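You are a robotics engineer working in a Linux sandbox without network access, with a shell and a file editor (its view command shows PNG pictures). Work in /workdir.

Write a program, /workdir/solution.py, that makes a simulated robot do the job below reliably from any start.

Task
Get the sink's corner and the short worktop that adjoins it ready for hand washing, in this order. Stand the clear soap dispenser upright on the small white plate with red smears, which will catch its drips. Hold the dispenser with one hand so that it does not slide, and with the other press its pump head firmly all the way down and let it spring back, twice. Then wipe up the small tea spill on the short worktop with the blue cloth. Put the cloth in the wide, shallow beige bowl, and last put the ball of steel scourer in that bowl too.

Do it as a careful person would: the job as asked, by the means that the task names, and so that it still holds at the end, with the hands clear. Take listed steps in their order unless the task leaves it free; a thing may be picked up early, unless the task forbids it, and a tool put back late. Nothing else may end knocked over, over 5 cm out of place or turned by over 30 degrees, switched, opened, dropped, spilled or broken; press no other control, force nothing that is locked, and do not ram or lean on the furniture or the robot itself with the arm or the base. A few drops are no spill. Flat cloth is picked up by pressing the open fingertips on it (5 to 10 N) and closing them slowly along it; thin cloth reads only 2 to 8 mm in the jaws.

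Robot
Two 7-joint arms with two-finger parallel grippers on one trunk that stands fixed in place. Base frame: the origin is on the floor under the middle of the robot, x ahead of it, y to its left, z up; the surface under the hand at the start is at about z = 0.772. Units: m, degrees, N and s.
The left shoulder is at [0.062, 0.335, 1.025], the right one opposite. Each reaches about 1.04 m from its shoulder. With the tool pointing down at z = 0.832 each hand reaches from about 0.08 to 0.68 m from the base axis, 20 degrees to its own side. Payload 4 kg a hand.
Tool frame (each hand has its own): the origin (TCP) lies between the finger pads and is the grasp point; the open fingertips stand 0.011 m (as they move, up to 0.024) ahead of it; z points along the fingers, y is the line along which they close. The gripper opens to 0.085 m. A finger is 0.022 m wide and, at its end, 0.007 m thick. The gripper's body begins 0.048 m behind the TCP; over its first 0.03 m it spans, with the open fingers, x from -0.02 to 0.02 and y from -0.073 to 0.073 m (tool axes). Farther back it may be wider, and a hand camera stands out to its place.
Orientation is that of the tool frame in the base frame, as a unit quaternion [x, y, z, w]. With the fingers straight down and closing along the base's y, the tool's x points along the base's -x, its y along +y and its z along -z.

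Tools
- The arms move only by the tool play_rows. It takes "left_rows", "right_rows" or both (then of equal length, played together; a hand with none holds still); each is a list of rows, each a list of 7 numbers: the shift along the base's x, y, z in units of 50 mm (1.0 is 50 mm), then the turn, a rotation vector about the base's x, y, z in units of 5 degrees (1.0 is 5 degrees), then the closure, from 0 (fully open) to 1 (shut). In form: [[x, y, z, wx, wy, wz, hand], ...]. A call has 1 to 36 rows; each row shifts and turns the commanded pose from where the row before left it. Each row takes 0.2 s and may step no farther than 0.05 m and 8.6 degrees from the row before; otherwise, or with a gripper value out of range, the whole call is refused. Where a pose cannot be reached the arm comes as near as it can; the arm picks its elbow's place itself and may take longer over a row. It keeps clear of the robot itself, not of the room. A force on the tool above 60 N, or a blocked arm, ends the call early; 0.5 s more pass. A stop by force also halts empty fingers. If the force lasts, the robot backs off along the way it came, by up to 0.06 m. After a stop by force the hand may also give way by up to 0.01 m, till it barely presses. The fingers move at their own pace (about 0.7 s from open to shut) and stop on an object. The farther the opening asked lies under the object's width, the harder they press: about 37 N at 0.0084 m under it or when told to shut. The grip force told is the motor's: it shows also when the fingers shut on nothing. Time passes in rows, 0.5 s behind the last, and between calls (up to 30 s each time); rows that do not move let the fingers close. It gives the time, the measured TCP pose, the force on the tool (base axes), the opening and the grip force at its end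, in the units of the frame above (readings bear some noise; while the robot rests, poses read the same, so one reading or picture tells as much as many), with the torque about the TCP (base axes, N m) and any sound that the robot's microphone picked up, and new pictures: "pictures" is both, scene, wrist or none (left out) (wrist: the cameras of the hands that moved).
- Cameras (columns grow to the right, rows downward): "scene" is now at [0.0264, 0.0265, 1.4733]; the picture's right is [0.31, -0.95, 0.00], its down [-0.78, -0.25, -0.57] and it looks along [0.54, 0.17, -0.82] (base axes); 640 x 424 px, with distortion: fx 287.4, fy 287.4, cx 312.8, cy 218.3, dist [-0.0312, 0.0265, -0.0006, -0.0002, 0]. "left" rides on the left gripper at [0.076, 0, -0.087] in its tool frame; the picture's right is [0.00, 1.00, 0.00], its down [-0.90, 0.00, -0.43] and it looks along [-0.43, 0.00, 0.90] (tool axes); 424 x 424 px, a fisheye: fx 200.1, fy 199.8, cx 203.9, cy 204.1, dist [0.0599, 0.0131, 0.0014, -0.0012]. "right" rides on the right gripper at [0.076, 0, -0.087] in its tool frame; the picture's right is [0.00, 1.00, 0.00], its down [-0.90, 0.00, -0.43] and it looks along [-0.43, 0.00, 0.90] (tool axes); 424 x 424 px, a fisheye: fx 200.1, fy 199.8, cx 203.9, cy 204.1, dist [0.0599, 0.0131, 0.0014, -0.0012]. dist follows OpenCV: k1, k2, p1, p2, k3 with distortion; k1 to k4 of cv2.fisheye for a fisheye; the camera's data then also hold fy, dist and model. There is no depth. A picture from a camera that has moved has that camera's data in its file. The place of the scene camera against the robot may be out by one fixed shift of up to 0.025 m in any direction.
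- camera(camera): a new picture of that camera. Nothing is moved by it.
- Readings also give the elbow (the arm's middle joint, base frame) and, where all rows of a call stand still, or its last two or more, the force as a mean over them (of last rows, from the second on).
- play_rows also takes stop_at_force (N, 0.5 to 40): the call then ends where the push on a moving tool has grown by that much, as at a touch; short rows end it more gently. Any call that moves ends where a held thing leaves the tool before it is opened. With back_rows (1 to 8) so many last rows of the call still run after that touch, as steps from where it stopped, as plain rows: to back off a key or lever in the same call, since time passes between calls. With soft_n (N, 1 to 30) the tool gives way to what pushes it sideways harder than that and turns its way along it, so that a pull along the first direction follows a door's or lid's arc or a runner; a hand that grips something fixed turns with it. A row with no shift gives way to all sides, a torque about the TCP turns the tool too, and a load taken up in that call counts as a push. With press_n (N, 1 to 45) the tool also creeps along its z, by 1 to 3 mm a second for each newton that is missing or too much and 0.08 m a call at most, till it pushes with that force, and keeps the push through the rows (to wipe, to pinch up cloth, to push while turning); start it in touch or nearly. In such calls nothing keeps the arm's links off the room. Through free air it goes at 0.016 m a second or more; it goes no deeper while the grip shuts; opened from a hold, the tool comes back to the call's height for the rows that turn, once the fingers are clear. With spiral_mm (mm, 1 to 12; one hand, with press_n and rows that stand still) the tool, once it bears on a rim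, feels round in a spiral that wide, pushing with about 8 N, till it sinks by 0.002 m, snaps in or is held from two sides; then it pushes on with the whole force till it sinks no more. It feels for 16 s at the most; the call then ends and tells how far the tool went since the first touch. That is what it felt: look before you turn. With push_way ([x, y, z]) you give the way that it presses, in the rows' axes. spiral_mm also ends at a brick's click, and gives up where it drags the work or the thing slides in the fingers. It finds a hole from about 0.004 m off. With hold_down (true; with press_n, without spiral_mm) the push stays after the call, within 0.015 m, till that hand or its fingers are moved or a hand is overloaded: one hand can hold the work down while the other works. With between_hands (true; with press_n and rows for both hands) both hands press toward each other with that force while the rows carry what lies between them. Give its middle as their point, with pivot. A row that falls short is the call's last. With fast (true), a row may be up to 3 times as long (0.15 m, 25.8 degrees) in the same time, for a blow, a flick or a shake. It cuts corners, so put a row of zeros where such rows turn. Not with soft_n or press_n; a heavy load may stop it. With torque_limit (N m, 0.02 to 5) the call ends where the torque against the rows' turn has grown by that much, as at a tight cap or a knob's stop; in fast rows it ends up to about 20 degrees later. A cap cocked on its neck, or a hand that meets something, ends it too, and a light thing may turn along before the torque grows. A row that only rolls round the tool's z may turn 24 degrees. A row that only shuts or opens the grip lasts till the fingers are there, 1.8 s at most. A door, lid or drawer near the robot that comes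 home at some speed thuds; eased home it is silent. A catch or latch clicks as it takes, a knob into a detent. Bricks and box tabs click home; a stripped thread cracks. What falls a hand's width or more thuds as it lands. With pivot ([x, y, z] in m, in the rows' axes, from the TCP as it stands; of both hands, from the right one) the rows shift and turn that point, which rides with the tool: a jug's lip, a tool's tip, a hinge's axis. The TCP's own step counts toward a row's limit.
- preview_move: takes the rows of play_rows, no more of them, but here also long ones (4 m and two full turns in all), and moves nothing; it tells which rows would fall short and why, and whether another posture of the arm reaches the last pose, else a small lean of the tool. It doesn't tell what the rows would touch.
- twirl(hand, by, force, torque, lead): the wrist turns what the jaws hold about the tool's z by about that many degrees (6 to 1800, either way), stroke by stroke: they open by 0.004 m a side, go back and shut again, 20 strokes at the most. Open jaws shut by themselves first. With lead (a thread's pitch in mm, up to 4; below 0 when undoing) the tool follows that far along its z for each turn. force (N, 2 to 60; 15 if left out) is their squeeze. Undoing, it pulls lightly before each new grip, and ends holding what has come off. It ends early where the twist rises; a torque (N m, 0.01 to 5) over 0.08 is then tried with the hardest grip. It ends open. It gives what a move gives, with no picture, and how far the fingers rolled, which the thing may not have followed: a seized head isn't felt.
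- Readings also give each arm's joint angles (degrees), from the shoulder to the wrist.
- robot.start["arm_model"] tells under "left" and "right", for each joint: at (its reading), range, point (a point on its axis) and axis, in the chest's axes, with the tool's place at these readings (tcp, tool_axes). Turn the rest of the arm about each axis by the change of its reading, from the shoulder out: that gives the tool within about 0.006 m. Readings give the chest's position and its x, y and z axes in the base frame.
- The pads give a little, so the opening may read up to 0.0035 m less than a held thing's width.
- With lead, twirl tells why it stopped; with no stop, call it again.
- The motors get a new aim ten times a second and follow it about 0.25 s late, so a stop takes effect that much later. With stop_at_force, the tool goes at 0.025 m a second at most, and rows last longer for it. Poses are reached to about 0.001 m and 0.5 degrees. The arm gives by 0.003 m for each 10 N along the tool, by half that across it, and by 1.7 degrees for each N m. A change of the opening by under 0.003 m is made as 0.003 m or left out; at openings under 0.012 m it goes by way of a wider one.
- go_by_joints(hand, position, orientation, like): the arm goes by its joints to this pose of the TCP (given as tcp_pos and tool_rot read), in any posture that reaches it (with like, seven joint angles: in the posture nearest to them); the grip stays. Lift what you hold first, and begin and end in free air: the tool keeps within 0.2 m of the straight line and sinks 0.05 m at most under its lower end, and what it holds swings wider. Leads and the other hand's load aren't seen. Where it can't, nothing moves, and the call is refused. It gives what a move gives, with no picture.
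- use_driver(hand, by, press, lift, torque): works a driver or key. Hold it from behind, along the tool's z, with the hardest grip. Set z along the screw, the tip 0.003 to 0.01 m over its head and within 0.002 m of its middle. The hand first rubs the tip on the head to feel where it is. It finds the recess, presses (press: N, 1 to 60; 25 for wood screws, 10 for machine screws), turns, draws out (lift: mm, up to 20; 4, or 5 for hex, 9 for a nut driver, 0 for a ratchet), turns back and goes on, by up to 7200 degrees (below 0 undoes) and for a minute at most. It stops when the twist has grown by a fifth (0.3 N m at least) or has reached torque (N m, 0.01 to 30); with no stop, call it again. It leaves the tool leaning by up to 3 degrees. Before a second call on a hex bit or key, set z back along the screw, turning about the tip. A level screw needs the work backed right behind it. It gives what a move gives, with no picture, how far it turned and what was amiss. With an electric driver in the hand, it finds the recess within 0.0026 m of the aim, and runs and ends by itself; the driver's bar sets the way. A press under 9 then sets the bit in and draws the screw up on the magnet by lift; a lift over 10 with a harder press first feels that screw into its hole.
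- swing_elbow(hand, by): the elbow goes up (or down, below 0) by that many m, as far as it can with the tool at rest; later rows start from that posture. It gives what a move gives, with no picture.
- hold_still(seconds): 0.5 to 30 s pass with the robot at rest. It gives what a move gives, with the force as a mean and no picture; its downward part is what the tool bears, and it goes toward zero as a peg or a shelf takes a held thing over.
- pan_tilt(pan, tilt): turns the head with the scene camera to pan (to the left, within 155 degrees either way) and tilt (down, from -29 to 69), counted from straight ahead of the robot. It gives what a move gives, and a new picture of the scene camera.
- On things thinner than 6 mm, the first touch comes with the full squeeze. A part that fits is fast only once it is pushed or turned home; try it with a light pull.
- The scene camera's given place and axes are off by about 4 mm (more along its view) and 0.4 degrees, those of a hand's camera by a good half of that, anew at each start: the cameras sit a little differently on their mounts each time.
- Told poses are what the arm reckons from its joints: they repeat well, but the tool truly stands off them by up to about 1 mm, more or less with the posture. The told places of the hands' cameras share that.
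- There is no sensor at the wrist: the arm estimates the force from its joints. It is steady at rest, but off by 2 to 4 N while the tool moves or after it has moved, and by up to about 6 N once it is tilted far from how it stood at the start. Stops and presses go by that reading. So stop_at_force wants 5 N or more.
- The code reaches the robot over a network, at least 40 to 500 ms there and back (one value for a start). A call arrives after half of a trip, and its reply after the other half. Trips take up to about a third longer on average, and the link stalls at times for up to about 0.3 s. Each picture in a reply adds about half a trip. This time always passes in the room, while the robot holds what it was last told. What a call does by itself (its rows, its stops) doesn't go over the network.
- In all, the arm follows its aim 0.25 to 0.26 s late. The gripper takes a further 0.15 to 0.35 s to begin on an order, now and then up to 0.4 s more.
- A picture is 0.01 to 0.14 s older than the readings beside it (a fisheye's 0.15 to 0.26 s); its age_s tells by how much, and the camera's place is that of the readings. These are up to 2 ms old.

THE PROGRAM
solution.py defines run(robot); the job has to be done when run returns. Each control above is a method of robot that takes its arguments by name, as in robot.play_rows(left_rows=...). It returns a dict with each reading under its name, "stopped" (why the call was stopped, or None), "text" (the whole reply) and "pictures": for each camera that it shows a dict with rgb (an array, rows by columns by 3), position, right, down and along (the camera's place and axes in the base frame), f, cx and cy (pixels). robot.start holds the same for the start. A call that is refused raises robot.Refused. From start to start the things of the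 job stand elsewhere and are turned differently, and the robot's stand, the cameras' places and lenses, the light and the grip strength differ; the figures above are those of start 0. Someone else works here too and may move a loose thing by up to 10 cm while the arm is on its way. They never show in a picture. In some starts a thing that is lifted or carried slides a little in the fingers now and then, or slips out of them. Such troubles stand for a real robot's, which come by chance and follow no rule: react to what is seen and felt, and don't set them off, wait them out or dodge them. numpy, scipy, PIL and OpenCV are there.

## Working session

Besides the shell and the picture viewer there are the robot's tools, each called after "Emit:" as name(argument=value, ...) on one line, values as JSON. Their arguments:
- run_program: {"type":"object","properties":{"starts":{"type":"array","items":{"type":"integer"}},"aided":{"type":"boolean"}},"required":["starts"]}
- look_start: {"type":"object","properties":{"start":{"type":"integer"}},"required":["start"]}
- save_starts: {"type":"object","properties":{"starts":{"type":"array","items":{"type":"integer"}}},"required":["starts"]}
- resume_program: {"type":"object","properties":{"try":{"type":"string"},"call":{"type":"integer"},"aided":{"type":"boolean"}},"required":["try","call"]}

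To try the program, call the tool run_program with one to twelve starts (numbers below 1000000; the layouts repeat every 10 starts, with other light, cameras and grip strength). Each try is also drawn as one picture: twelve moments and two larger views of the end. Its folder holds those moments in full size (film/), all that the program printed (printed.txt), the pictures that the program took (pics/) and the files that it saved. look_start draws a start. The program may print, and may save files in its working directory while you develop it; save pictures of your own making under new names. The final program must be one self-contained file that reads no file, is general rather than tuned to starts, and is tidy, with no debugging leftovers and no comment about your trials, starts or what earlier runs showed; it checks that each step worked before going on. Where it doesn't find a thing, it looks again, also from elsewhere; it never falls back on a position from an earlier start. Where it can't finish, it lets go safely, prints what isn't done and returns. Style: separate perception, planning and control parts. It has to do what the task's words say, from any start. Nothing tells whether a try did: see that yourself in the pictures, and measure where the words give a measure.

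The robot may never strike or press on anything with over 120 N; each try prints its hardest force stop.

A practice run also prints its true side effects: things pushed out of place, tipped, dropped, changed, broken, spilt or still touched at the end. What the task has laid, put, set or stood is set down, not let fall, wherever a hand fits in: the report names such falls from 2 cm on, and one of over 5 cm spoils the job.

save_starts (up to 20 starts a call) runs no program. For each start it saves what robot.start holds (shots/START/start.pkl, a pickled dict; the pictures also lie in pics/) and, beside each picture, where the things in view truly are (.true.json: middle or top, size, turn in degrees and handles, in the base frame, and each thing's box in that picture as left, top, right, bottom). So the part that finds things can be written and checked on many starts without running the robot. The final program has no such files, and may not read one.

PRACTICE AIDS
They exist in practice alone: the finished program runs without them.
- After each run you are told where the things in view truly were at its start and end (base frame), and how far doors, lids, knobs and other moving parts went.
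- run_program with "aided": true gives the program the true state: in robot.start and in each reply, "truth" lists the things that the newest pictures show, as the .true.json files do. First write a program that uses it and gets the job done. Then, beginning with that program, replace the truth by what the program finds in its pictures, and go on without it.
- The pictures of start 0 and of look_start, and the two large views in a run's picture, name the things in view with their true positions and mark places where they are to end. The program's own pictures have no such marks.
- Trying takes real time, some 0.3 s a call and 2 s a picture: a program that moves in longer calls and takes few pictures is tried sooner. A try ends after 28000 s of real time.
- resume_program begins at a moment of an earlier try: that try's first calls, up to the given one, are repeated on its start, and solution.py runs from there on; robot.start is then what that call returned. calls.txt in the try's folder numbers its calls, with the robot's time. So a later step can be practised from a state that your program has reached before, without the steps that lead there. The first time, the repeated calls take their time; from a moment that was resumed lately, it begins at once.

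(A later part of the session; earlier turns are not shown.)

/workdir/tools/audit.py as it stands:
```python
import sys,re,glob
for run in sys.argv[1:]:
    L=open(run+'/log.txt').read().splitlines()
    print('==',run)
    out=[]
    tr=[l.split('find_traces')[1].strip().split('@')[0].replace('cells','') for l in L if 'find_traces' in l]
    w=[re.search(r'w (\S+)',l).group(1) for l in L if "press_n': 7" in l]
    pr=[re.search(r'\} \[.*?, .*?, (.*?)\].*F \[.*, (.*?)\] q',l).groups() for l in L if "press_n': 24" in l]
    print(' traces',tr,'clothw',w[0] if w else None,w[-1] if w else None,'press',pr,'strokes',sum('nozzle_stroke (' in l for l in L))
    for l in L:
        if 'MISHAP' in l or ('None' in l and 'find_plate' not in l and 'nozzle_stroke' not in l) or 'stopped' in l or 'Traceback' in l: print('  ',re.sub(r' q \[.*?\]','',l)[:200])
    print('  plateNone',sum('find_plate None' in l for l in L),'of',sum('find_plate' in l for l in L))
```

Emit:
run_program(starts=[231,2077,2004,2037])

```text
start 231: the program ran to its end; ended at 223 s after 209 calls; force stops 0; side effects: none; picture: runs/017_start231/film.png
truly, at the start (base frame, m): clear soap dispenser middle [0.511, -0.206, 0.972], turned 128.0 degrees; side plate middle [0.447, -0.03, 0.91], turned -90.0 degrees; soap pump middle [0.514, -0.199, 1.056], slid to -0.0 (shut 0.0, open 0.009); blue scouring cloth middle [0.594, 0.179, 0.912], its own corners [[0.539, 0.212, 0.901], [0.561, 0.122, 0.901], [0.639, 0.156, 0.931], [0.639, 0.242, 0.901]], 94% lying open; pasta bowl middle [0.336, 0.471, 0.922], turned 180.0 degrees; steel scourer middle [0.735, 0.08, 0.912], turned -45.0 degrees
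truly, at the end (base frame, m): clear soap dispenser middle [0.432, -0.027, 0.978], turned -169.0 degrees; side plate middle [0.448, -0.03, 0.91], turned -90.0 degrees; soap pump middle [0.428, -0.021, 1.062], slid to -0.0 (shut 0.0, open 0.009); blue scouring cloth middle [0.327, 0.484, 0.919], its own corners [[0.285, 0.465, 0.91], [0.322, 0.42, 0.907], [0.378, 0.488, 0.926], [0.337, 0.557, 0.949]], 87% lying open; pasta bowl middle [0.336, 0.471, 0.922], turned 180.0 degrees; steel scourer middle [0.344, 0.47, 0.924], turned 21.0 degrees; creased paper towel middle [0.729, -0.237, 0.932], its own corners [[0.725, -0.175, 0.9], [0.762, -0.266, 0.9], [0.781, -0.289, 0.961], [0.711, -0.197, 0.973]], 29% lying open; yellow sponge middle [0.782, -0.338, 0.911]
truly, parts that move: soap pump slides from 0 (shut) to 9 (open) mm: -0 at the start, -0 to 9 on the way, -0 at the end; hot tap turns from 0 (shut) to 90 (open) degrees: 0 at the start, 0 to 0 on the way, 0 at the end; swivel spout turns from 0 (shut) to 80 (open) degrees: 0 at the start, 0 to 0 on the way, 0 at the end; cold tap turns from 0 (shut) to 90 (open) degrees: 0 at the start, 0 to 0 on the way, 0 at the end; right pan cupboard door turns from 0 (shut) to 108 (open) degrees: 0 at the start, 0 to 0 on the way, 0 at the end; food waste caddy lid turns from 0 (shut) to 108 (open) degrees: -0 at the start, -0 to -0 on the way, -0 at the end; food waste caddy handle turns from -94 (shut) to 94 (open) degrees: -94 at the start, -94 to -94 on the way, -94 at the end; left pan cupboard door turns from 0 (shut) to 108 (open) degrees: 0 at the start, 0 to 0 on the way, 0 at the end
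The job is done.
t 222.2 pics 58 calls 209

start 2077: the program ran to its end; ended at 229 s after 173 calls; force stops 0; side effects: none; picture: runs/017_start2077/film.png
truly, at the start (base frame, m): clear soap dispenser middle [0.524, -0.19, 0.972], turned -105.0 degrees; side plate middle [0.447, -0.03, 0.91], turned -90.0 degrees; soap pump middle [0.516, -0.192, 1.056], slid to -0.0 (shut 0.0, open 0.009); blue scouring cloth middle [0.594, 0.179, 0.912], its own corners [[0.539, 0.212, 0.901], [0.561, 0.122, 0.901], [0.639, 0.156, 0.931], [0.639, 0.242, 0.901]], 94% lying open; pasta bowl middle [0.376, 0.433, 0.922], turned -127.0 degrees; steel scourer middle [0.741, 0.174, 0.912], turned 169.0 degrees
truly, at the end (base frame, m): clear soap dispenser middle [0.446, -0.032, 0.978], turned -180.0 degrees; side plate middle [0.448, -0.03, 0.91], turned -90.0 degrees; soap pump middle [0.443, -0.025, 1.062], slid to -0.0 (shut 0.0, open 0.009); blue scouring cloth middle [0.379, 0.447, 0.916], its own corners [[0.316, 0.45, 0.922], [0.369, 0.383, 0.907], [0.426, 0.435, 0.93], [0.404, 0.515, 0.948]], 92% lying open; pasta bowl middle [0.376, 0.433, 0.922], turned -127.0 degrees; steel scourer middle [0.374, 0.429, 0.923], turned -147.0 degrees; creased paper towel middle [0.729, -0.237, 0.932], its own corners [[0.725, -0.175, 0.9], [0.762, -0.266, 0.9], [0.781, -0.289, 0.961], [0.711, -0.197, 0.973]], 29% lying open; yellow sponge middle [0.782, -0.338, 0.911]
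truly, parts that move: soap pump slides from 0 (shut) to 9 (open) mm: -0 at the start, -0 to 9 on the way, -0 at the end; hot tap turns from 0 (shut) to 90 (open) degrees: 0 at the start, 0 to 0 on the way, 0 at the end; swivel spout turns from 0 (shut) to 80 (open) degrees: 0 at the start, 0 to 0 on the way, 0 at the end; cold tap turns from 0 (shut) to 90 (open) degrees: 0 at the start, 0 to 0 on the way, 0 at the end; right pan cupboard door turns from 0 (shut) to 108 (open) degrees: 0 at the start, 0 to 0 on the way, 0 at the end; food waste caddy lid turns from 0 (shut) to 108 (open) degrees: -0 at the start, -0 to -0 on the way, -0 at the end; food waste caddy handle turns from -94 (shut) to 94 (open) degrees: -94 at the start, -94 to -94 on the way, -94 at the end; left pan cupboard door turns from 0 (shut) to 108 (open) degrees: 0 at the start, 0 to 0 on the way, 0 at the end
The job is done.
t 228.3 pics 48 calls 173

start 2004: the program ran to its end; ended at 220 s after 184 calls; force stops 0; side effects: none; picture: runs/017_start2004/film.png
truly, at the start (base frame, m): clear soap dispenser middle [0.538, -0.257, 0.972], turned -12.0 degrees; side plate middle [0.447, -0.08, 0.91], turned -90.0 degrees; soap pump middle [0.54, -0.265, 1.056], slid to -0.0 (shut 0.0, open 0.009); blue scouring cloth middle [0.594, 0.129, 0.912], its own corners [[0.539, 0.162, 0.901], [0.561, 0.072, 0.901], [0.639, 0.106, 0.931], [0.639, 0.192, 0.901]], 94% lying open; pasta bowl middle [0.381, 0.406, 0.922], turned -33.0 degrees; steel scourer middle [0.752, 0.07, 0.912], turned 139.0 degrees
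truly, at the end (base frame, m): clear soap dispenser middle [0.455, -0.085, 0.978], turned 139.0 degrees; side plate middle [0.448, -0.08, 0.91], turned -90.0 degrees; soap pump middle [0.457, -0.077, 1.062], slid to -0.0 (shut 0.0, open 0.009); blue scouring cloth middle [0.381, 0.417, 0.916], its own corners [[0.321, 0.431, 0.926], [0.355, 0.361, 0.907], [0.424, 0.401, 0.933], [0.417, 0.482, 0.945]], 90% lying open; pasta bowl middle [0.381, 0.406, 0.922], turned -33.0 degrees; steel scourer middle [0.382, 0.4, 0.923], turned -178.0 degrees; creased paper towel middle [0.729, -0.287, 0.932], its own corners [[0.725, -0.225, 0.9], [0.762, -0.316, 0.9], [0.781, -0.339, 0.961], [0.711, -0.247, 0.973]], 29% lying open; yellow sponge middle [0.782, -0.388, 0.911]
truly, parts that move: soap pump slides from 0 (shut) to 9 (open) mm: -0 at the start, -0 to 9 on the way, -0 at the end; hot tap turns from 0 (shut) to 90 (open) degrees: 0 at the start, 0 to 0 on the way, 0 at the end; cold tap turns from 0 (shut) to 90 (open) degrees: 0 at the start, 0 to 0 on the way, 0 at the end; right pan cupboard door turns from 0 (shut) to 108 (open) degrees: 0 at the start, 0 to 0 on the way, 0 at the end; food waste caddy lid turns from 0 (shut) to 108 (open) degrees: -0 at the start, -0 to -0 on the way, -0 at the end; food waste caddy handle turns from -94 (shut) to 94 (open) degrees: -94 at the start, -94 to -94 on the way, -94 at the end; left pan cupboard door turns from 0 (shut) to 108 (open) degrees: 0 at the start, 0 to 0 on the way, 0 at the end
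The job is done.
t 219.1 pics 50 calls 184

start 2037: the program ran to its end; ended at 195 s after 173 calls; force stops 0; side effects: none; picture: runs/017_start2037/film.png
truly, at the start (base frame, m): clear soap dispenser middle [0.524, -0.19, 0.972], turned -105.0 degrees; side plate middle [0.447, -0.03, 0.91], turned -90.0 degrees; soap pump middle [0.516, -0.192, 1.056], slid to -0.0 (shut 0.0, open 0.009); blue scouring cloth middle [0.594, 0.179, 0.912], its own corners [[0.539, 0.212, 0.901], [0.561, 0.122, 0.901], [0.639, 0.156, 0.931], [0.639, 0.242, 0.901]], 94% lying open; pasta bowl middle [0.376, 0.433, 0.922], turned -127.0 degrees; steel scourer middle [0.741, 0.174, 0.912], turned 169.0 degrees
truly, at the end (base frame, m): clear soap dispenser middle [0.442, -0.034, 0.978], turned -180.0 degrees; side plate middle [0.448, -0.03, 0.91], turned -90.0 degrees; soap pump middle [0.438, -0.027, 1.062], slid to -0.0 (shut 0.0, open 0.009); blue scouring cloth middle [0.378, 0.444, 0.915], its own corners [[0.316, 0.452, 0.923], [0.359, 0.384, 0.907], [0.422, 0.431, 0.933], [0.406, 0.512, 0.945]], 92% lying open; pasta bowl middle [0.376, 0.433, 0.922], turned -127.0 degrees; steel scourer middle [0.377, 0.429, 0.922], turned -145.0 degrees; creased paper towel middle [0.729, -0.237, 0.932], its own corners [[0.725, -0.175, 0.9], [0.762, -0.266, 0.9], [0.781, -0.289, 0.961], [0.711, -0.197, 0.973]], 29% lying open; yellow sponge middle [0.782, -0.338, 0.911]
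truly, parts that move: soap pump slides from 0 (shut) to 9 (open) mm: -0 at the start, -0 to 9 on the way, -0 at the end; hot tap turns from 0 (shut) to 90 (open) degrees: 0 at the start, 0 to 0 on the way, 0 at the end; swivel spout turns from 0 (shut) to 80 (open) degrees: 0 at the start, 0 to 0 on the way, 0 at the end; cold tap turns from 0 (shut) to 90 (open) degrees: 0 at the start, 0 to 0 on the way, 0 at the end; right pan cupboard door turns from 0 (shut) to 108 (open) degrees: 0 at the start, 0 to 0 on the way, 0 at the end; food waste caddy lid turns from 0 (shut) to 108 (open) degrees: -0 at the start, -0 to -0 on the way, -0 at the end; food waste caddy handle turns from -94 (shut) to 94 (open) degrees: -94 at the start, -94 to -94 on the way, -94 at the end; left pan cupboard door turns from 0 (shut) to 108 (open) degrees: 0 at the start, 0 to 0 on the way, 0 at the end
The job is done.
t 194.4 pics 48 calls 173
```

```bash
cd /workdir && python tools/audit.py runs/017_*
```

```text
== runs/017_start2004
 traces ['693', '0', '0'] clothw 0.0072 0.0067 press [('1.0829', '24.2'), ('1.083', '25.1')] strokes 3
    186.5 c157   find_scourer None
    209.7 c174    L 6 {'stop_at_force': 8} [0.3824, 0.4035, 0.9396] w 0.0536 F [2.9, 2.1, 1.7] stopped in row 6 (left hand): the force on the tool changed by as much as was asked; the commanded pose now 
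  plateNone 0 of 7
== runs/017_start2037
 traces ['588', '0', '0'] clothw 0.0073 0.0073 press [('1.0831', '23.6'), ('1.0829', '22.9')] strokes 2
    163.9 c146   find_scourer None
  plateNone 0 of 7
== runs/017_start2077
 traces ['585', '0', '0'] clothw 0.0019 0.0019 press [('1.0827', '24.3'), ('1.0828', '24.7')] strokes 2
    189.2 c144   find_scourer None
  plateNone 0 of 7
== runs/017_start231
 traces ['704', '0', '0'] clothw 0.0072 0.0072 press [('1.0818', '23.2'), ('1.0818', '23.7')] strokes 3
    191.4 c182   find_scourer None
  plateNone 0 of 7
```

View /workdir/runs/017_start231/film.png

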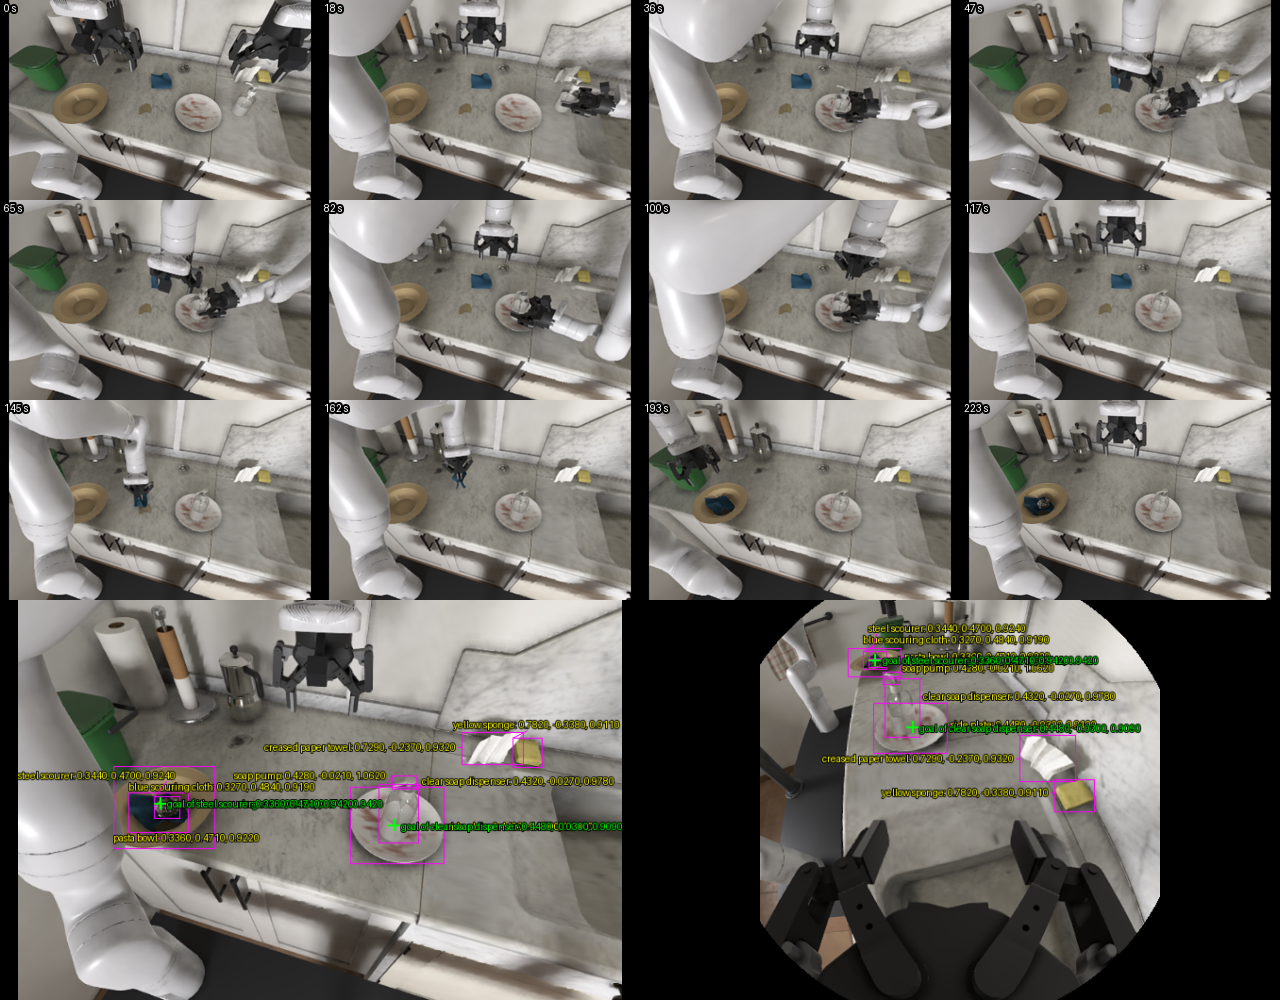

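```bash
cd /workdir && grep -E "find_|==|nozzle" runs/017_start231/log.txt | head -80; cat tools/sheet.py
```

```text
   6.5 c2 == stand_dispenser
   6.5 c3   find_plate [ 0.444 -0.03 ]
   6.5 c3 == reach_round_bottle
   6.5 c4   find_bottle [ 0.507  -0.2015  0.9   ]
   6.5 c4   nozzle 66.0 0.27 -> 66.0 False
   8.8 c7   find_bottle [ 0.5085 -0.2045  0.9   ]
   8.8 c7   nozzle 132.0 0.15 -> 69.0 False
  10.4 c9   find_bottle [ 0.508  -0.2055  0.9   ]
  10.4 c9   nozzle 258.0 0.13 -> 102.0 False
  12.0 c11   find_bottle [ 0.508  -0.2035  0.9   ]
  12.0 c11   nozzle 267.0 0.12 -> 258.0 False
  14.3 c13   find_bottle_in_hand [ 0.5094 -0.204   0.8977]
  14.3 c14   find_plate [ 0.443 -0.03 ]
  16.5 c15 == carry_bottle_to_plate
  16.5 c16   find_bottle_in_hand [ 0.5064 -0.2028  0.8978]
  18.0 c19   find_bottle_in_hand [ 0.5074 -0.2002  0.93  ]
  19.5 c21   find_bottle_in_hand [ 0.494  -0.1642  0.9295]
  21.0 c23   find_bottle_in_hand [ 0.4811 -0.1326  0.9303]
  22.6 c25   find_bottle_in_hand [ 0.4683 -0.1     0.9302]
  24.1 c27   find_bottle_in_hand [ 0.4565 -0.0675  0.93  ]
  25.6 c29   find_bottle_in_hand [ 0.4422 -0.0275  0.9298]
  25.6 c30   find_plate [ 0.445 -0.03 ]
  29.8 c34   find_bottle_in_hand [ 0.4405 -0.028   0.9034]
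  29.8 c34 == aim_nozzle
  33.1 c48   nozzle 0.0 0.0 -> 273.0 False
  34.6 c51   nozzle 0.0 0.0 -> 273.0 False
  36.0 c54   nozzle 0.0 0.0 -> 273.0 False
  37.7 c57   nozzle 0.0 0.0 -> 273.0 False
  37.7 c57   nozzle_stroke (68.71934597804277, 113.71934597804277)
  48.8 c65   find_bottle_in_hand [ 0.438  -0.027   0.9039]
  51.8 c69   nozzle 0.0 0.0 -> 318.0 False
  53.4 c72   nozzle 0.0 0.0 -> 318.0 False
  54.7 c75   nozzle 0.0 0.0 -> 318.0 False
  56.5 c78   nozzle 0.0 0.0 -> 318.0 False
  56.5 c78   nozzle_stroke (68.71934597804277, 113.71934597804277)
  66.1 c86   find_bottle_in_hand [ 0.4343 -0.025   0.9034]
  68.8 c90   nozzle 0.0 0.0 -> 3.0 False
  70.6 c93   nozzle 0.0 0.0 -> 3.0 False
  72.0 c96   nozzle 165.0 0.56 -> 165.0 True
  72.0 c96   nozzle_stroke (113.71934597804277, 68.71934597804277)
  81.9 c104   find_bottle_in_hand [ 0.4328 -0.0254  0.9042]
  84.8 c108   nozzle 105.0 0.39 -> 120.0 True
  84.8 c108   nozzle_stroke None
  86.3 c110   find_plate [ 0.444 -0.03 ]
  86.3 c111   find_bottle_in_hand [ 0.4325 -0.0265  0.9041]
  86.3 c111 == pump_twice
  88.5 c113   find_bottle_in_hand [ 0.4307 -0.0262  0.9041]
 106.8 c127 == leave_dispenser_standing
 106.8 c127 == back_off
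 117.4 c134   find_plate [ 0.444 -0.03 ]
 117.4 c135   find_bottle [ 0.4297 -0.0287  0.906 ]
 117.4 c135   nozzle 129.0 0.37 -> 123.0 True
 117.4 c135 == wipe_spill
 117.4 c136   find_bowl [0.332 0.47 ]
 117.4 c137   find_plate [ 0.444 -0.03 ]
 117.4 c138   find_spill cells596@[0.4027 0.1994]
 117.4 c138 == take_cloth
 117.4 c139   find_cloth cells2318@[0.5898 0.1756]
 122.4 c143   find_cloth cells2459@[0.5916 0.1756]
 123.7 c145   find_cloth cells2245@[0.5889 0.1725]
 142.0 c152   find_traces cells704@[0.4038 0.1974]
 142.0 c152 == wipe_once
 161.9 c160   find_traces cells0@
 161.9 c160 == wipe_once
 179.0 c168   find_traces cells0@
 179.0 c168 == put_cloth_in_bowl
 179.0 c168 == put_in_bowl
 181.5 c171   find_bowl [0.334 0.468]
 190.2 c179   find_bowl [0.33  0.468]
 190.2 c179   find_cloth cells2104@[0.3331 0.4847]
 190.2 c179 == put_in_bowl
 191.4 c182   find_bowl [0.334 0.468]
 191.4 c182   find_scourer None
 191.4 c182 == take_scourer
 196.2 c185   find_scourer [0.7233 0.0792]
 197.9 c188   find_scourer [0.7244 0.0811]
 199.2 c190   find_scourer [0.7255 0.0814]
 209.9 c197   find_bowl [0.334 0.468]
 217.2 c204   find_bowl [0.332 0.468]
 217.2 c204   find_scourer [0.3412 0.4695]
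import pickle,sys,glob
from PIL import Image,ImageDraw
run,cam,out=sys.argv[1:4]; sel=[int(a) for a in sys.argv[4:]]
ims=[]
for f in sorted(glob.glob(run+'/rep_*.pkl')):
    k=int(f[-7:-4])
    if sel and k not in sel: continue
    r=pickle.load(open(f,'rb'))
    if cam in r['pictures']:
        im=Image.fromarray(r['pictures'][cam]['rgb']); ImageDraw.Draw(im).text((4,4),str(k),fill=(255,255,0)); ims.append(im)
w,h=ims[0].size; n=min(len(ims),2 if w>500 else 3)
S=Image.new('RGB',(w*n,h*((len(ims)+n-1)//n)))
for i,im in enumerate(ims): S.paste(im,((i%n)*w,(i//n)*h))
S.save(out)
```

Emit:
run_program(starts=[2058,2035,2079,2071,2023,2067,2063,2072])

```text
start 2058: the program ran to its end; ended at 220 s after 186 calls; force stops 0; side effects: none; picture: runs/018_start2058/film.png
truly, at the start (base frame, m): clear soap dispenser middle [0.498, -0.193, 0.972], turned -25.0 degrees; side plate middle [0.447, -0.03, 0.91], turned -90.0 degrees; soap pump middle [0.498, -0.201, 1.056], slid to -0.0 (shut 0.0, open 0.009); blue scouring cloth middle [0.594, 0.179, 0.912], its own corners [[0.539, 0.212, 0.901], [0.561, 0.122, 0.901], [0.639, 0.156, 0.931], [0.639, 0.242, 0.901]], 94% lying open; pasta bowl middle [0.371, 0.422, 0.922], turned -175.0 degrees; steel scourer middle [0.774, 0.016, 0.912], turned 96.0 degrees
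truly, at the end (base frame, m): clear soap dispenser middle [0.441, -0.028, 0.978], turned 121.0 degrees; side plate middle [0.448, -0.03, 0.91], turned -90.0 degrees; soap pump middle [0.445, -0.022, 1.062], slid to -0.0 (shut 0.0, open 0.009); blue scouring cloth middle [0.369, 0.435, 0.917], its own corners [[0.309, 0.447, 0.927], [0.346, 0.375, 0.906], [0.419, 0.421, 0.928], [0.4, 0.503, 0.946]], 92% lying open; pasta bowl middle [0.371, 0.422, 0.922], turned -175.0 degrees; steel scourer middle [0.366, 0.412, 0.921], turned 143.0 degrees; creased paper towel middle [0.729, -0.237, 0.932], its own corners [[0.725, -0.175, 0.9], [0.762, -0.266, 0.9], [0.781, -0.289, 0.961], [0.711, -0.197, 0.973]], 29% lying open; yellow sponge middle [0.782, -0.338, 0.911]
truly, parts that move: soap pump slides from 0 (shut) to 9 (open) mm: -0 at the start, -0 to 9 on the way, -0 at the end; hot tap turns from 0 (shut) to 90 (open) degrees: 0 at the start, 0 to 0 on the way, 0 at the end; swivel spout turns from 0 (shut) to 80 (open) degrees: 0 at the start, 0 to 0 on the way, 0 at the end; cold tap turns from 0 (shut) to 90 (open) degrees: 0 at the start, 0 to 0 on the way, 0 at the end; right pan cupboard door turns from 0 (shut) to 108 (open) degrees: 0 at the start, 0 to 0 on the way, 0 at the end; food waste caddy lid turns from 0 (shut) to 108 (open) degrees: -0 at the start, -0 to -0 on the way, -0 at the end; food waste caddy handle turns from -94 (shut) to 94 (open) degrees: -94 at the start, -94 to -94 on the way, -94 at the end; left pan cupboard door turns from 0 (shut) to 108 (open) degrees: 0 at the start, 0 to 0 on the way, 0 at the end
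The job is done.
t 219.5 pics 50 calls 186

start 2035: the program ran to its end; ended at 194 s after 161 calls; force stops 0; side effects: none; picture: runs/018_start2035/film.png
truly, at the start (base frame, m): clear soap dispenser middle [0.639, -0.245, 0.972], turned 150.0 degrees; side plate middle [0.447, -0.13, 0.91], turned -90.0 degrees; soap pump middle [0.64, -0.237, 1.056], slid to -0.0 (shut 0.0, open 0.009); blue scouring cloth middle [0.594, 0.079, 0.912], its own corners [[0.539, 0.112, 0.901], [0.561, 0.022, 0.901], [0.639, 0.056, 0.931], [0.639, 0.142, 0.901]], 94% lying open; pasta bowl middle [0.353, 0.32, 0.922], turned 176.0 degrees; steel scourer middle [0.685, -0.041, 0.912], turned -109.0 degrees
truly, at the end (base frame, m): clear soap dispenser middle [0.442, -0.128, 0.978], turned 172.0 degrees; side plate middle [0.448, -0.13, 0.91], turned -90.0 degrees; soap pump middle [0.44, -0.121, 1.062], slid to -0.0 (shut 0.0, open 0.009); blue scouring cloth middle [0.352, 0.333, 0.916], its own corners [[0.292, 0.346, 0.927], [0.324, 0.278, 0.907], [0.395, 0.315, 0.932], [0.391, 0.395, 0.946]], 91% lying open; pasta bowl middle [0.353, 0.32, 0.922], turned 176.0 degrees; steel scourer middle [0.353, 0.317, 0.922], turned -80.0 degrees; creased paper towel middle [0.729, -0.337, 0.932], its own corners [[0.725, -0.275, 0.9], [0.762, -0.366, 0.9], [0.781, -0.389, 0.961], [0.711, -0.297, 0.973]], 29% lying open; yellow sponge middle [0.782, -0.438, 0.911]; coffee pot middle [0.74, 0.34, 1.0], turned -120.0 degrees
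truly, parts that move: soap pump slides from 0 (shut) to 9 (open) mm: -0 at the start, -0 to 9 on the way, -0 at the end; hot tap turns from 0 (shut) to 90 (open) degrees: 0 at the start, 0 to 0 on the way, 0 at the end; swivel spout turns from 0 (shut) to 80 (open) degrees: 0 at the start, 0 to 0 on the way, 0 at the end; right pan cupboard door turns from 0 (shut) to 108 (open) degrees: 0 at the start, 0 to 0 on the way, 0 at the end; food waste caddy lid turns from 0 (shut) to 108 (open) degrees: -0 at the start, -0 to -0 on the way, -0 at the end; food waste caddy handle turns from -94 (shut) to 94 (open) degrees: -94 at the start, -94 to -94 on the way, -94 at the end; left pan cupboard door turns from 0 (shut) to 108 (open) degrees: 0 at the start, 0 to 0 on the way, 0 at the end
The job is done.
t 193.6 pics 46 calls 161

start 2079: the program ran to its end; ended at 213 s after 163 calls; force stops 0; side effects: none; picture: runs/018_start2079/film.png
truly, at the start (base frame, m): clear soap dispenser middle [0.586, -0.261, 0.972], turned -162.0 degrees; side plate middle [0.447, -0.08, 0.91], turned -90.0 degrees; soap pump middle [0.581, -0.256, 1.056], slid to -0.0 (shut 0.0, open 0.009); blue scouring cloth middle [0.594, 0.129, 0.912], its own corners [[0.539, 0.162, 0.901], [0.561, 0.072, 0.901], [0.639, 0.106, 0.931], [0.639, 0.192, 0.901]], 94% lying open; pasta bowl middle [0.398, 0.391, 0.922], turned -5.0 degrees; steel scourer middle [0.773, 0.112, 0.912], turned 121.0 degrees
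truly, at the end (base frame, m): clear soap dispenser middle [0.449, -0.074, 0.978], turned -179.0 degrees; side plate middle [0.447, -0.08, 0.91], turned -90.0 degrees; soap pump middle [0.445, -0.067, 1.062], slid to -0.0 (shut 0.0, open 0.009); blue scouring cloth middle [0.401, 0.402, 0.916], its own corners [[0.341, 0.419, 0.923], [0.375, 0.344, 0.906], [0.445, 0.384, 0.933], [0.438, 0.466, 0.947]], 93% lying open; pasta bowl middle [0.398, 0.391, 0.922], turned -5.0 degrees; steel scourer middle [0.393, 0.383, 0.922], turned 152.0 degrees; hot tap middle [0.705, -0.623, 1.15], turned to 0.0 degrees (shut 0.0, open 90.0); creased paper towel middle [0.729, -0.287, 0.932], its own corners [[0.725, -0.225, 0.9], [0.762, -0.316, 0.9], [0.781, -0.339, 0.961], [0.711, -0.247, 0.973]], 29% lying open; yellow sponge middle [0.782, -0.388, 0.911]
truly, parts that move: soap pump slides from 0 (shut) to 9 (open) mm: -0 at the start, -0 to 9 on the way, -0 at the end; hot tap turns from 0 (shut) to 90 (open) degrees: 0 at the start, 0 to 0 on the way, 0 at the end; swivel spout turns from 0 (shut) to 80 (open) degrees: 0 at the start, 0 to 0 on the way, 0 at the end; cold tap turns from 0 (shut) to 90 (open) degrees: 0 at the start, 0 to 0 on the way, 0 at the end; right pan cupboard door turns from 0 (shut) to 108 (open) degrees: 0 at the start, 0 to 0 on the way, 0 at the end; food waste caddy lid turns from 0 (shut) to 108 (open) degrees: -0 at the start, -0 to -0 on the way, -0 at the end; food waste caddy handle turns from -94 (shut) to 94 (open) degrees: -94 at the start, -94 to -94 on the way, -94 at the end
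The job is done.
t 212.6 pics 47 calls 163

start 2071: the program ran to its end; ended at 198 s after 177 calls; force stops 0; side effects: none; picture: runs/018_start2071/film.png
truly, at the start (base frame, m): clear soap dispenser middle [0.511, -0.206, 0.972], turned 128.0 degrees; side plate middle [0.447, -0.03, 0.91], turned -90.0 degrees; soap pump middle [0.514, -0.199, 1.056], slid to -0.0 (shut 0.0, open 0.009); blue scouring cloth middle [0.594, 0.179, 0.912], its own corners [[0.539, 0.212, 0.901], [0.561, 0.122, 0.901], [0.639, 0.156, 0.931], [0.639, 0.242, 0.901]], 94% lying open; pasta bowl middle [0.336, 0.471, 0.922], turned 180.0 degrees; steel scourer middle [0.735, 0.08, 0.912], turned -45.0 degrees
truly, at the end (base frame, m): clear soap dispenser middle [0.442, -0.027, 0.978], turned 138.0 degrees; side plate middle [0.448, -0.03, 0.91], turned -90.0 degrees; soap pump middle [0.444, -0.019, 1.062], slid to -0.0 (shut 0.0, open 0.009); blue scouring cloth middle [0.335, 0.487, 0.916], its own corners [[0.285, 0.468, 0.909], [0.339, 0.421, 0.907], [0.383, 0.49, 0.929], [0.341, 0.558, 0.951]], 88% lying open; pasta bowl middle [0.336, 0.471, 0.922], turned 180.0 degrees; steel scourer middle [0.342, 0.479, 0.924], turned 20.0 degrees; creased paper towel middle [0.729, -0.237, 0.932], its own corners [[0.725, -0.175, 0.9], [0.762, -0.266, 0.9], [0.781, -0.289, 0.961], [0.711, -0.197, 0.973]], 29% lying open; yellow sponge middle [0.782, -0.338, 0.911]
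truly, parts that move: soap pump slides from 0 (shut) to 9 (open) mm: -0 at the start, -0 to 9 on the way, -0 at the end; hot tap turns from 0 (shut) to 90 (open) degrees: 0 at the start, 0 to 0 on the way, 0 at the end; swivel spout turns from 0 (shut) to 80 (open) degrees: 0 at the start, 0 to 0 on the way, 0 at the end; cold tap turns from 0 (shut) to 90 (open) degrees: 0 at the start, 0 to 0 on the way, 0 at the end; right pan cupboard door turns from 0 (shut) to 108 (open) degrees: 0 at the start, 0 to 0 on the way, 0 at the end; food waste caddy lid turns from 0 (shut) to 108 (open) degrees: -0 at the start, -0 to -0 on the way, -0 at the end; food waste caddy handle turns from -94 (shut) to 94 (open) degrees: -94 at the start, -94 to -94 on the way, -94 at the end; left pan cupboard door turns from 0 (shut) to 108 (open) degrees: 0 at the start, 0 to 0 on the way, 0 at the end
A try to stand the dispenser on the plate ended early: the dispenser has slid down in the fingers.
The job is done.
t 197.5 pics 54 calls 177

start 2023: the program ran to its end; ended at 205 s after 159 calls; force stops 0; side effects: none; picture: runs/018_start2023/film.png
truly, at the start (base frame, m): clear soap dispenser middle [0.529, -0.293, 0.972], turned -172.0 degrees; side plate middle [0.397, -0.08, 0.91], turned -90.0 degrees; soap pump middle [0.525, -0.287, 1.056], slid to -0.0 (shut 0.0, open 0.009); blue scouring cloth middle [0.544, 0.129, 0.912], its own corners [[0.489, 0.162, 0.901], [0.511, 0.072, 0.901], [0.589, 0.106, 0.931], [0.589, 0.192, 0.901]], 94% lying open; pasta bowl middle [0.409, 0.386, 0.922], turned 111.0 degrees; steel scourer middle [0.731, 0.018, 0.912], turned -82.0 degrees
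truly, at the end (base frame, m): clear soap dispenser middle [0.396, -0.079, 0.978], turned 176.0 degrees; side plate middle [0.398, -0.08, 0.91], turned -90.0 degrees; soap pump middle [0.393, -0.071, 1.062], slid to -0.0 (shut 0.0, open 0.009); blue scouring cloth middle [0.409, 0.393, 0.919], its own corners [[0.358, 0.392, 0.909], [0.385, 0.338, 0.906], [0.455, 0.375, 0.934], [0.452, 0.42, 0.913]], 75% lying open; pasta bowl middle [0.409, 0.386, 0.922], turned 111.0 degrees; steel scourer middle [0.405, 0.373, 0.928], turned -31.0 degrees; creased paper towel middle [0.679, -0.287, 0.932], its own corners [[0.675, -0.225, 0.9], [0.712, -0.316, 0.9], [0.731, -0.339, 0.961], [0.661, -0.247, 0.973]], 29% lying open; yellow sponge middle [0.732, -0.388, 0.911]; coffee pot middle [0.69, 0.39, 1.0], turned -120.0 degrees
truly, parts that move: soap pump slides from 0 (shut) to 9 (open) mm: -0 at the start, -0 to 9 on the way, -0 at the end; hot tap turns from 0 (shut) to 90 (open) degrees: 0 at the start, 0 to 0 on the way, 0 at the end; cold tap turns from 0 (shut) to 90 (open) degrees: 0 at the start, 0 to 0 on the way, 0 at the end; right pan cupboard door turns from 0 (shut) to 108 (open) degrees: 0 at the start, 0 to 0 on the way, 0 at the end; food waste caddy handle turns from -94 (shut) to 94 (open) degrees: -94 at the start, -94 to -94 on the way, -94 at the end; food waste caddy lid turns from 0 (shut) to 108 (open) degrees: -0 at the start, -0 to -0 on the way, -0 at the end
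The job is done.
t 204.3 pics 46 calls 159

start 2067: the program ran to its end; ended at 246 s after 212 calls; force stops 0; side effects: none; picture: runs/018_start2067/film.png
truly, at the start (base frame, m): clear soap dispenser middle [0.524, -0.19, 0.972], turned -105.0 degrees; side plate middle [0.447, -0.03, 0.91], turned -90.0 degrees; soap pump middle [0.516, -0.192, 1.056], slid to -0.0 (shut 0.0, open 0.009); blue scouring cloth middle [0.594, 0.179, 0.912], its own corners [[0.539, 0.212, 0.901], [0.561, 0.122, 0.901], [0.639, 0.156, 0.931], [0.639, 0.242, 0.901]], 94% lying open; pasta bowl middle [0.376, 0.433, 0.922], turned -127.0 degrees; steel scourer middle [0.741, 0.174, 0.912], turned 169.0 degrees
truly, at the end (base frame, m): clear soap dispenser middle [0.443, -0.032, 0.978], turned 167.0 degrees; side plate middle [0.448, -0.03, 0.91], turned -90.0 degrees; soap pump middle [0.441, -0.025, 1.062], slid to -0.0 (shut 0.0, open 0.009); blue scouring cloth middle [0.374, 0.443, 0.916], its own corners [[0.313, 0.45, 0.926], [0.354, 0.387, 0.907], [0.419, 0.433, 0.93], [0.401, 0.512, 0.943]], 90% lying open; pasta bowl middle [0.376, 0.433, 0.922], turned -127.0 degrees; steel scourer middle [0.379, 0.431, 0.924], turned -145.0 degrees; creased paper towel middle [0.729, -0.237, 0.932], its own corners [[0.725, -0.175, 0.9], [0.762, -0.266, 0.9], [0.781, -0.289, 0.961], [0.711, -0.197, 0.973]], 29% lying open; yellow sponge middle [0.782, -0.338, 0.911]
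truly, parts that move: soap pump slides from 0 (shut) to 9 (open) mm: -0 at the start, -0 to 9 on the way, -0 at the end; hot tap turns from 0 (shut) to 90 (open) degrees: 0 at the start, 0 to 0 on the way, 0 at the end; swivel spout turns from 0 (shut) to 80 (open) degrees: 0 at the start, 0 to 0 on the way, 0 at the end; cold tap turns from 0 (shut) to 90 (open) degrees: 0 at the start, 0 to 0 on the way, 0 at the end; right pan cupboard door turns from 0 (shut) to 108 (open) degrees: 0 at the start, 0 to 0 on the way, 0 at the end; food waste caddy lid turns from 0 (shut) to 108 (open) degrees: -0 at the start, -0 to -0 on the way, -0 at the end; food waste caddy handle turns from -94 (shut) to 94 (open) degrees: -94 at the start, -94 to -94 on the way, -94 at the end; left pan cupboard door turns from 0 (shut) to 108 (open) degrees: 0 at the start, 0 to 0 on the way, 0 at the end
A try to stand the dispenser on the plate ended early: the right hand was stopped: stopped in row 4 (right hand): the held thing left the tool; the commanded pose is now the measured one.
The job is done.
t 245.1 pics 59 calls 212

start 2063: the program ran to its end; ended at 179 s after 160 calls; force stops 0; side effects: none; picture: runs/018_start2063/film.png
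truly, at the start (base frame, m): clear soap dispenser middle [0.529, -0.293, 0.972], turned -172.0 degrees; side plate middle [0.397, -0.08, 0.91], turned -90.0 degrees; soap pump middle [0.525, -0.287, 1.056], slid to -0.0 (shut 0.0, open 0.009); blue scouring cloth middle [0.544, 0.129, 0.912], its own corners [[0.489, 0.162, 0.901], [0.511, 0.072, 0.901], [0.589, 0.106, 0.931], [0.589, 0.192, 0.901]], 94% lying open; pasta bowl middle [0.409, 0.386, 0.922], turned 111.0 degrees; steel scourer middle [0.731, 0.018, 0.912], turned -82.0 degrees
truly, at the end (base frame, m): clear soap dispenser middle [0.397, -0.083, 0.978], turned 178.0 degrees; side plate middle [0.398, -0.08, 0.91], turned -90.0 degrees; soap pump middle [0.394, -0.076, 1.062], slid to -0.0 (shut 0.0, open 0.009); blue scouring cloth middle [0.41, 0.396, 0.916], its own corners [[0.35, 0.411, 0.925], [0.383, 0.343, 0.907], [0.451, 0.378, 0.933], [0.448, 0.459, 0.944]], 91% lying open; pasta bowl middle [0.409, 0.386, 0.922], turned 111.0 degrees; steel scourer middle [0.407, 0.381, 0.923], turned -43.0 degrees; hot tap middle [0.655, -0.623, 1.15], turned to 0.0 degrees (shut 0.0, open 90.0); creased paper towel middle [0.679, -0.287, 0.932], its own corners [[0.675, -0.225, 0.9], [0.712, -0.316, 0.9], [0.731, -0.339, 0.961], [0.661, -0.247, 0.973]], 29% lying open; yellow sponge middle [0.732, -0.388, 0.911]; coffee pot middle [0.69, 0.39, 1.0], turned -120.0 degrees
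truly, parts that move: soap pump slides from 0 (shut) to 9 (open) mm: -0 at the start, -0 to 9 on the way, -0 at the end; hot tap turns from 0 (shut) to 90 (open) degrees: 0 at the start, 0 to 0 on the way, 0 at the end; cold tap turns from 0 (shut) to 90 (open) degrees: 0 at the start, 0 to 0 on the way, 0 at the end; right pan cupboard door turns from 0 (shut) to 108 (open) degrees: 0 at the start, 0 to 0 on the way, 0 at the end; food waste caddy handle turns from -94 (shut) to 94 (open) degrees: -94 at the start, -94 to -94 on the way, -94 at the end; food waste caddy lid turns from 0 (shut) to 108 (open) degrees: -0 at the start, -0 to -0 on the way, -0 at the end
The job is done.
t 178.5 pics 46 calls 160

start 2072: the program ran to its end; ended at 224 s after 151 calls; force stops 0; side effects: none; picture: runs/018_start2072/film.png
truly, at the start (base frame, m): clear soap dispenser middle [0.658, -0.276, 0.972], turned 113.0 degrees; side plate middle [0.447, -0.08, 0.91], turned -90.0 degrees; soap pump middle [0.663, -0.27, 1.056], slid to -0.0 (shut 0.0, open 0.009); blue scouring cloth middle [0.594, 0.129, 0.912], its own corners [[0.539, 0.162, 0.901], [0.561, 0.072, 0.901], [0.639, 0.106, 0.931], [0.639, 0.192, 0.901]], 94% lying open; pasta bowl middle [0.374, 0.413, 0.922], turned -46.0 degrees; steel scourer middle [0.775, 0.059, 0.912], turned -130.0 degrees; hot tap middle [0.705, -0.623, 1.15], turned to 0.0 degrees (shut 0.0, open 90.0); cold tap middle [0.705, -0.764, 1.154], turned to 0.0 degrees (shut 0.0, open 90.0)
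truly, at the end (base frame, m): clear soap dispenser middle [0.444, -0.081, 0.978], turned 156.0 degrees; side plate middle [0.448, -0.08, 0.91], turned -90.0 degrees; soap pump middle [0.444, -0.073, 1.062], slid to -0.0 (shut 0.0, open 0.009); blue scouring cloth middle [0.376, 0.424, 0.916], its own corners [[0.315, 0.436, 0.923], [0.354, 0.364, 0.906], [0.424, 0.409, 0.93], [0.405, 0.492, 0.945]], 93% lying open; pasta bowl middle [0.374, 0.413, 0.922], turned -46.0 degrees; steel scourer middle [0.369, 0.407, 0.921], turned -90.0 degrees; creased paper towel middle [0.729, -0.287, 0.932], its own corners [[0.725, -0.225, 0.9], [0.762, -0.316, 0.9], [0.781, -0.339, 0.961], [0.711, -0.247, 0.973]], 29% lying open; yellow sponge middle [0.782, -0.388, 0.911]
truly, parts that move: soap pump slides from 0 (shut) to 9 (open) mm: -0 at the start, -0 to 9 on the way, -0 at the end; hot tap turns from 0 (shut) to 90 (open) degrees: 0 at the start, 0 to 0 on the way, 0 at the end; cold tap turns from 0 (shut) to 90 (open) degrees: 0 at the start, 0 to 0 on the way, 0 at the end; right pan cupboard door turns from 0 (shut) to 108 (open) degrees: 0 at the start, 0 to 0 on the way, 0 at the end; food waste caddy lid turns from 0 (shut) to 108 (open) degrees: -0 at the start, -0 to -0 on the way, -0 at the end; food waste caddy handle turns from -94 (shut) to 94 (open) degrees: -94 at the start, -94 to -94 on the way, -94 at the end; left pan cupboard door turns from 0 (shut) to 108 (open) degrees: 0 at the start, 0 to 0 on the way, 0 at the end
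The job is done.
t 223.3 pics 44 calls 151
```

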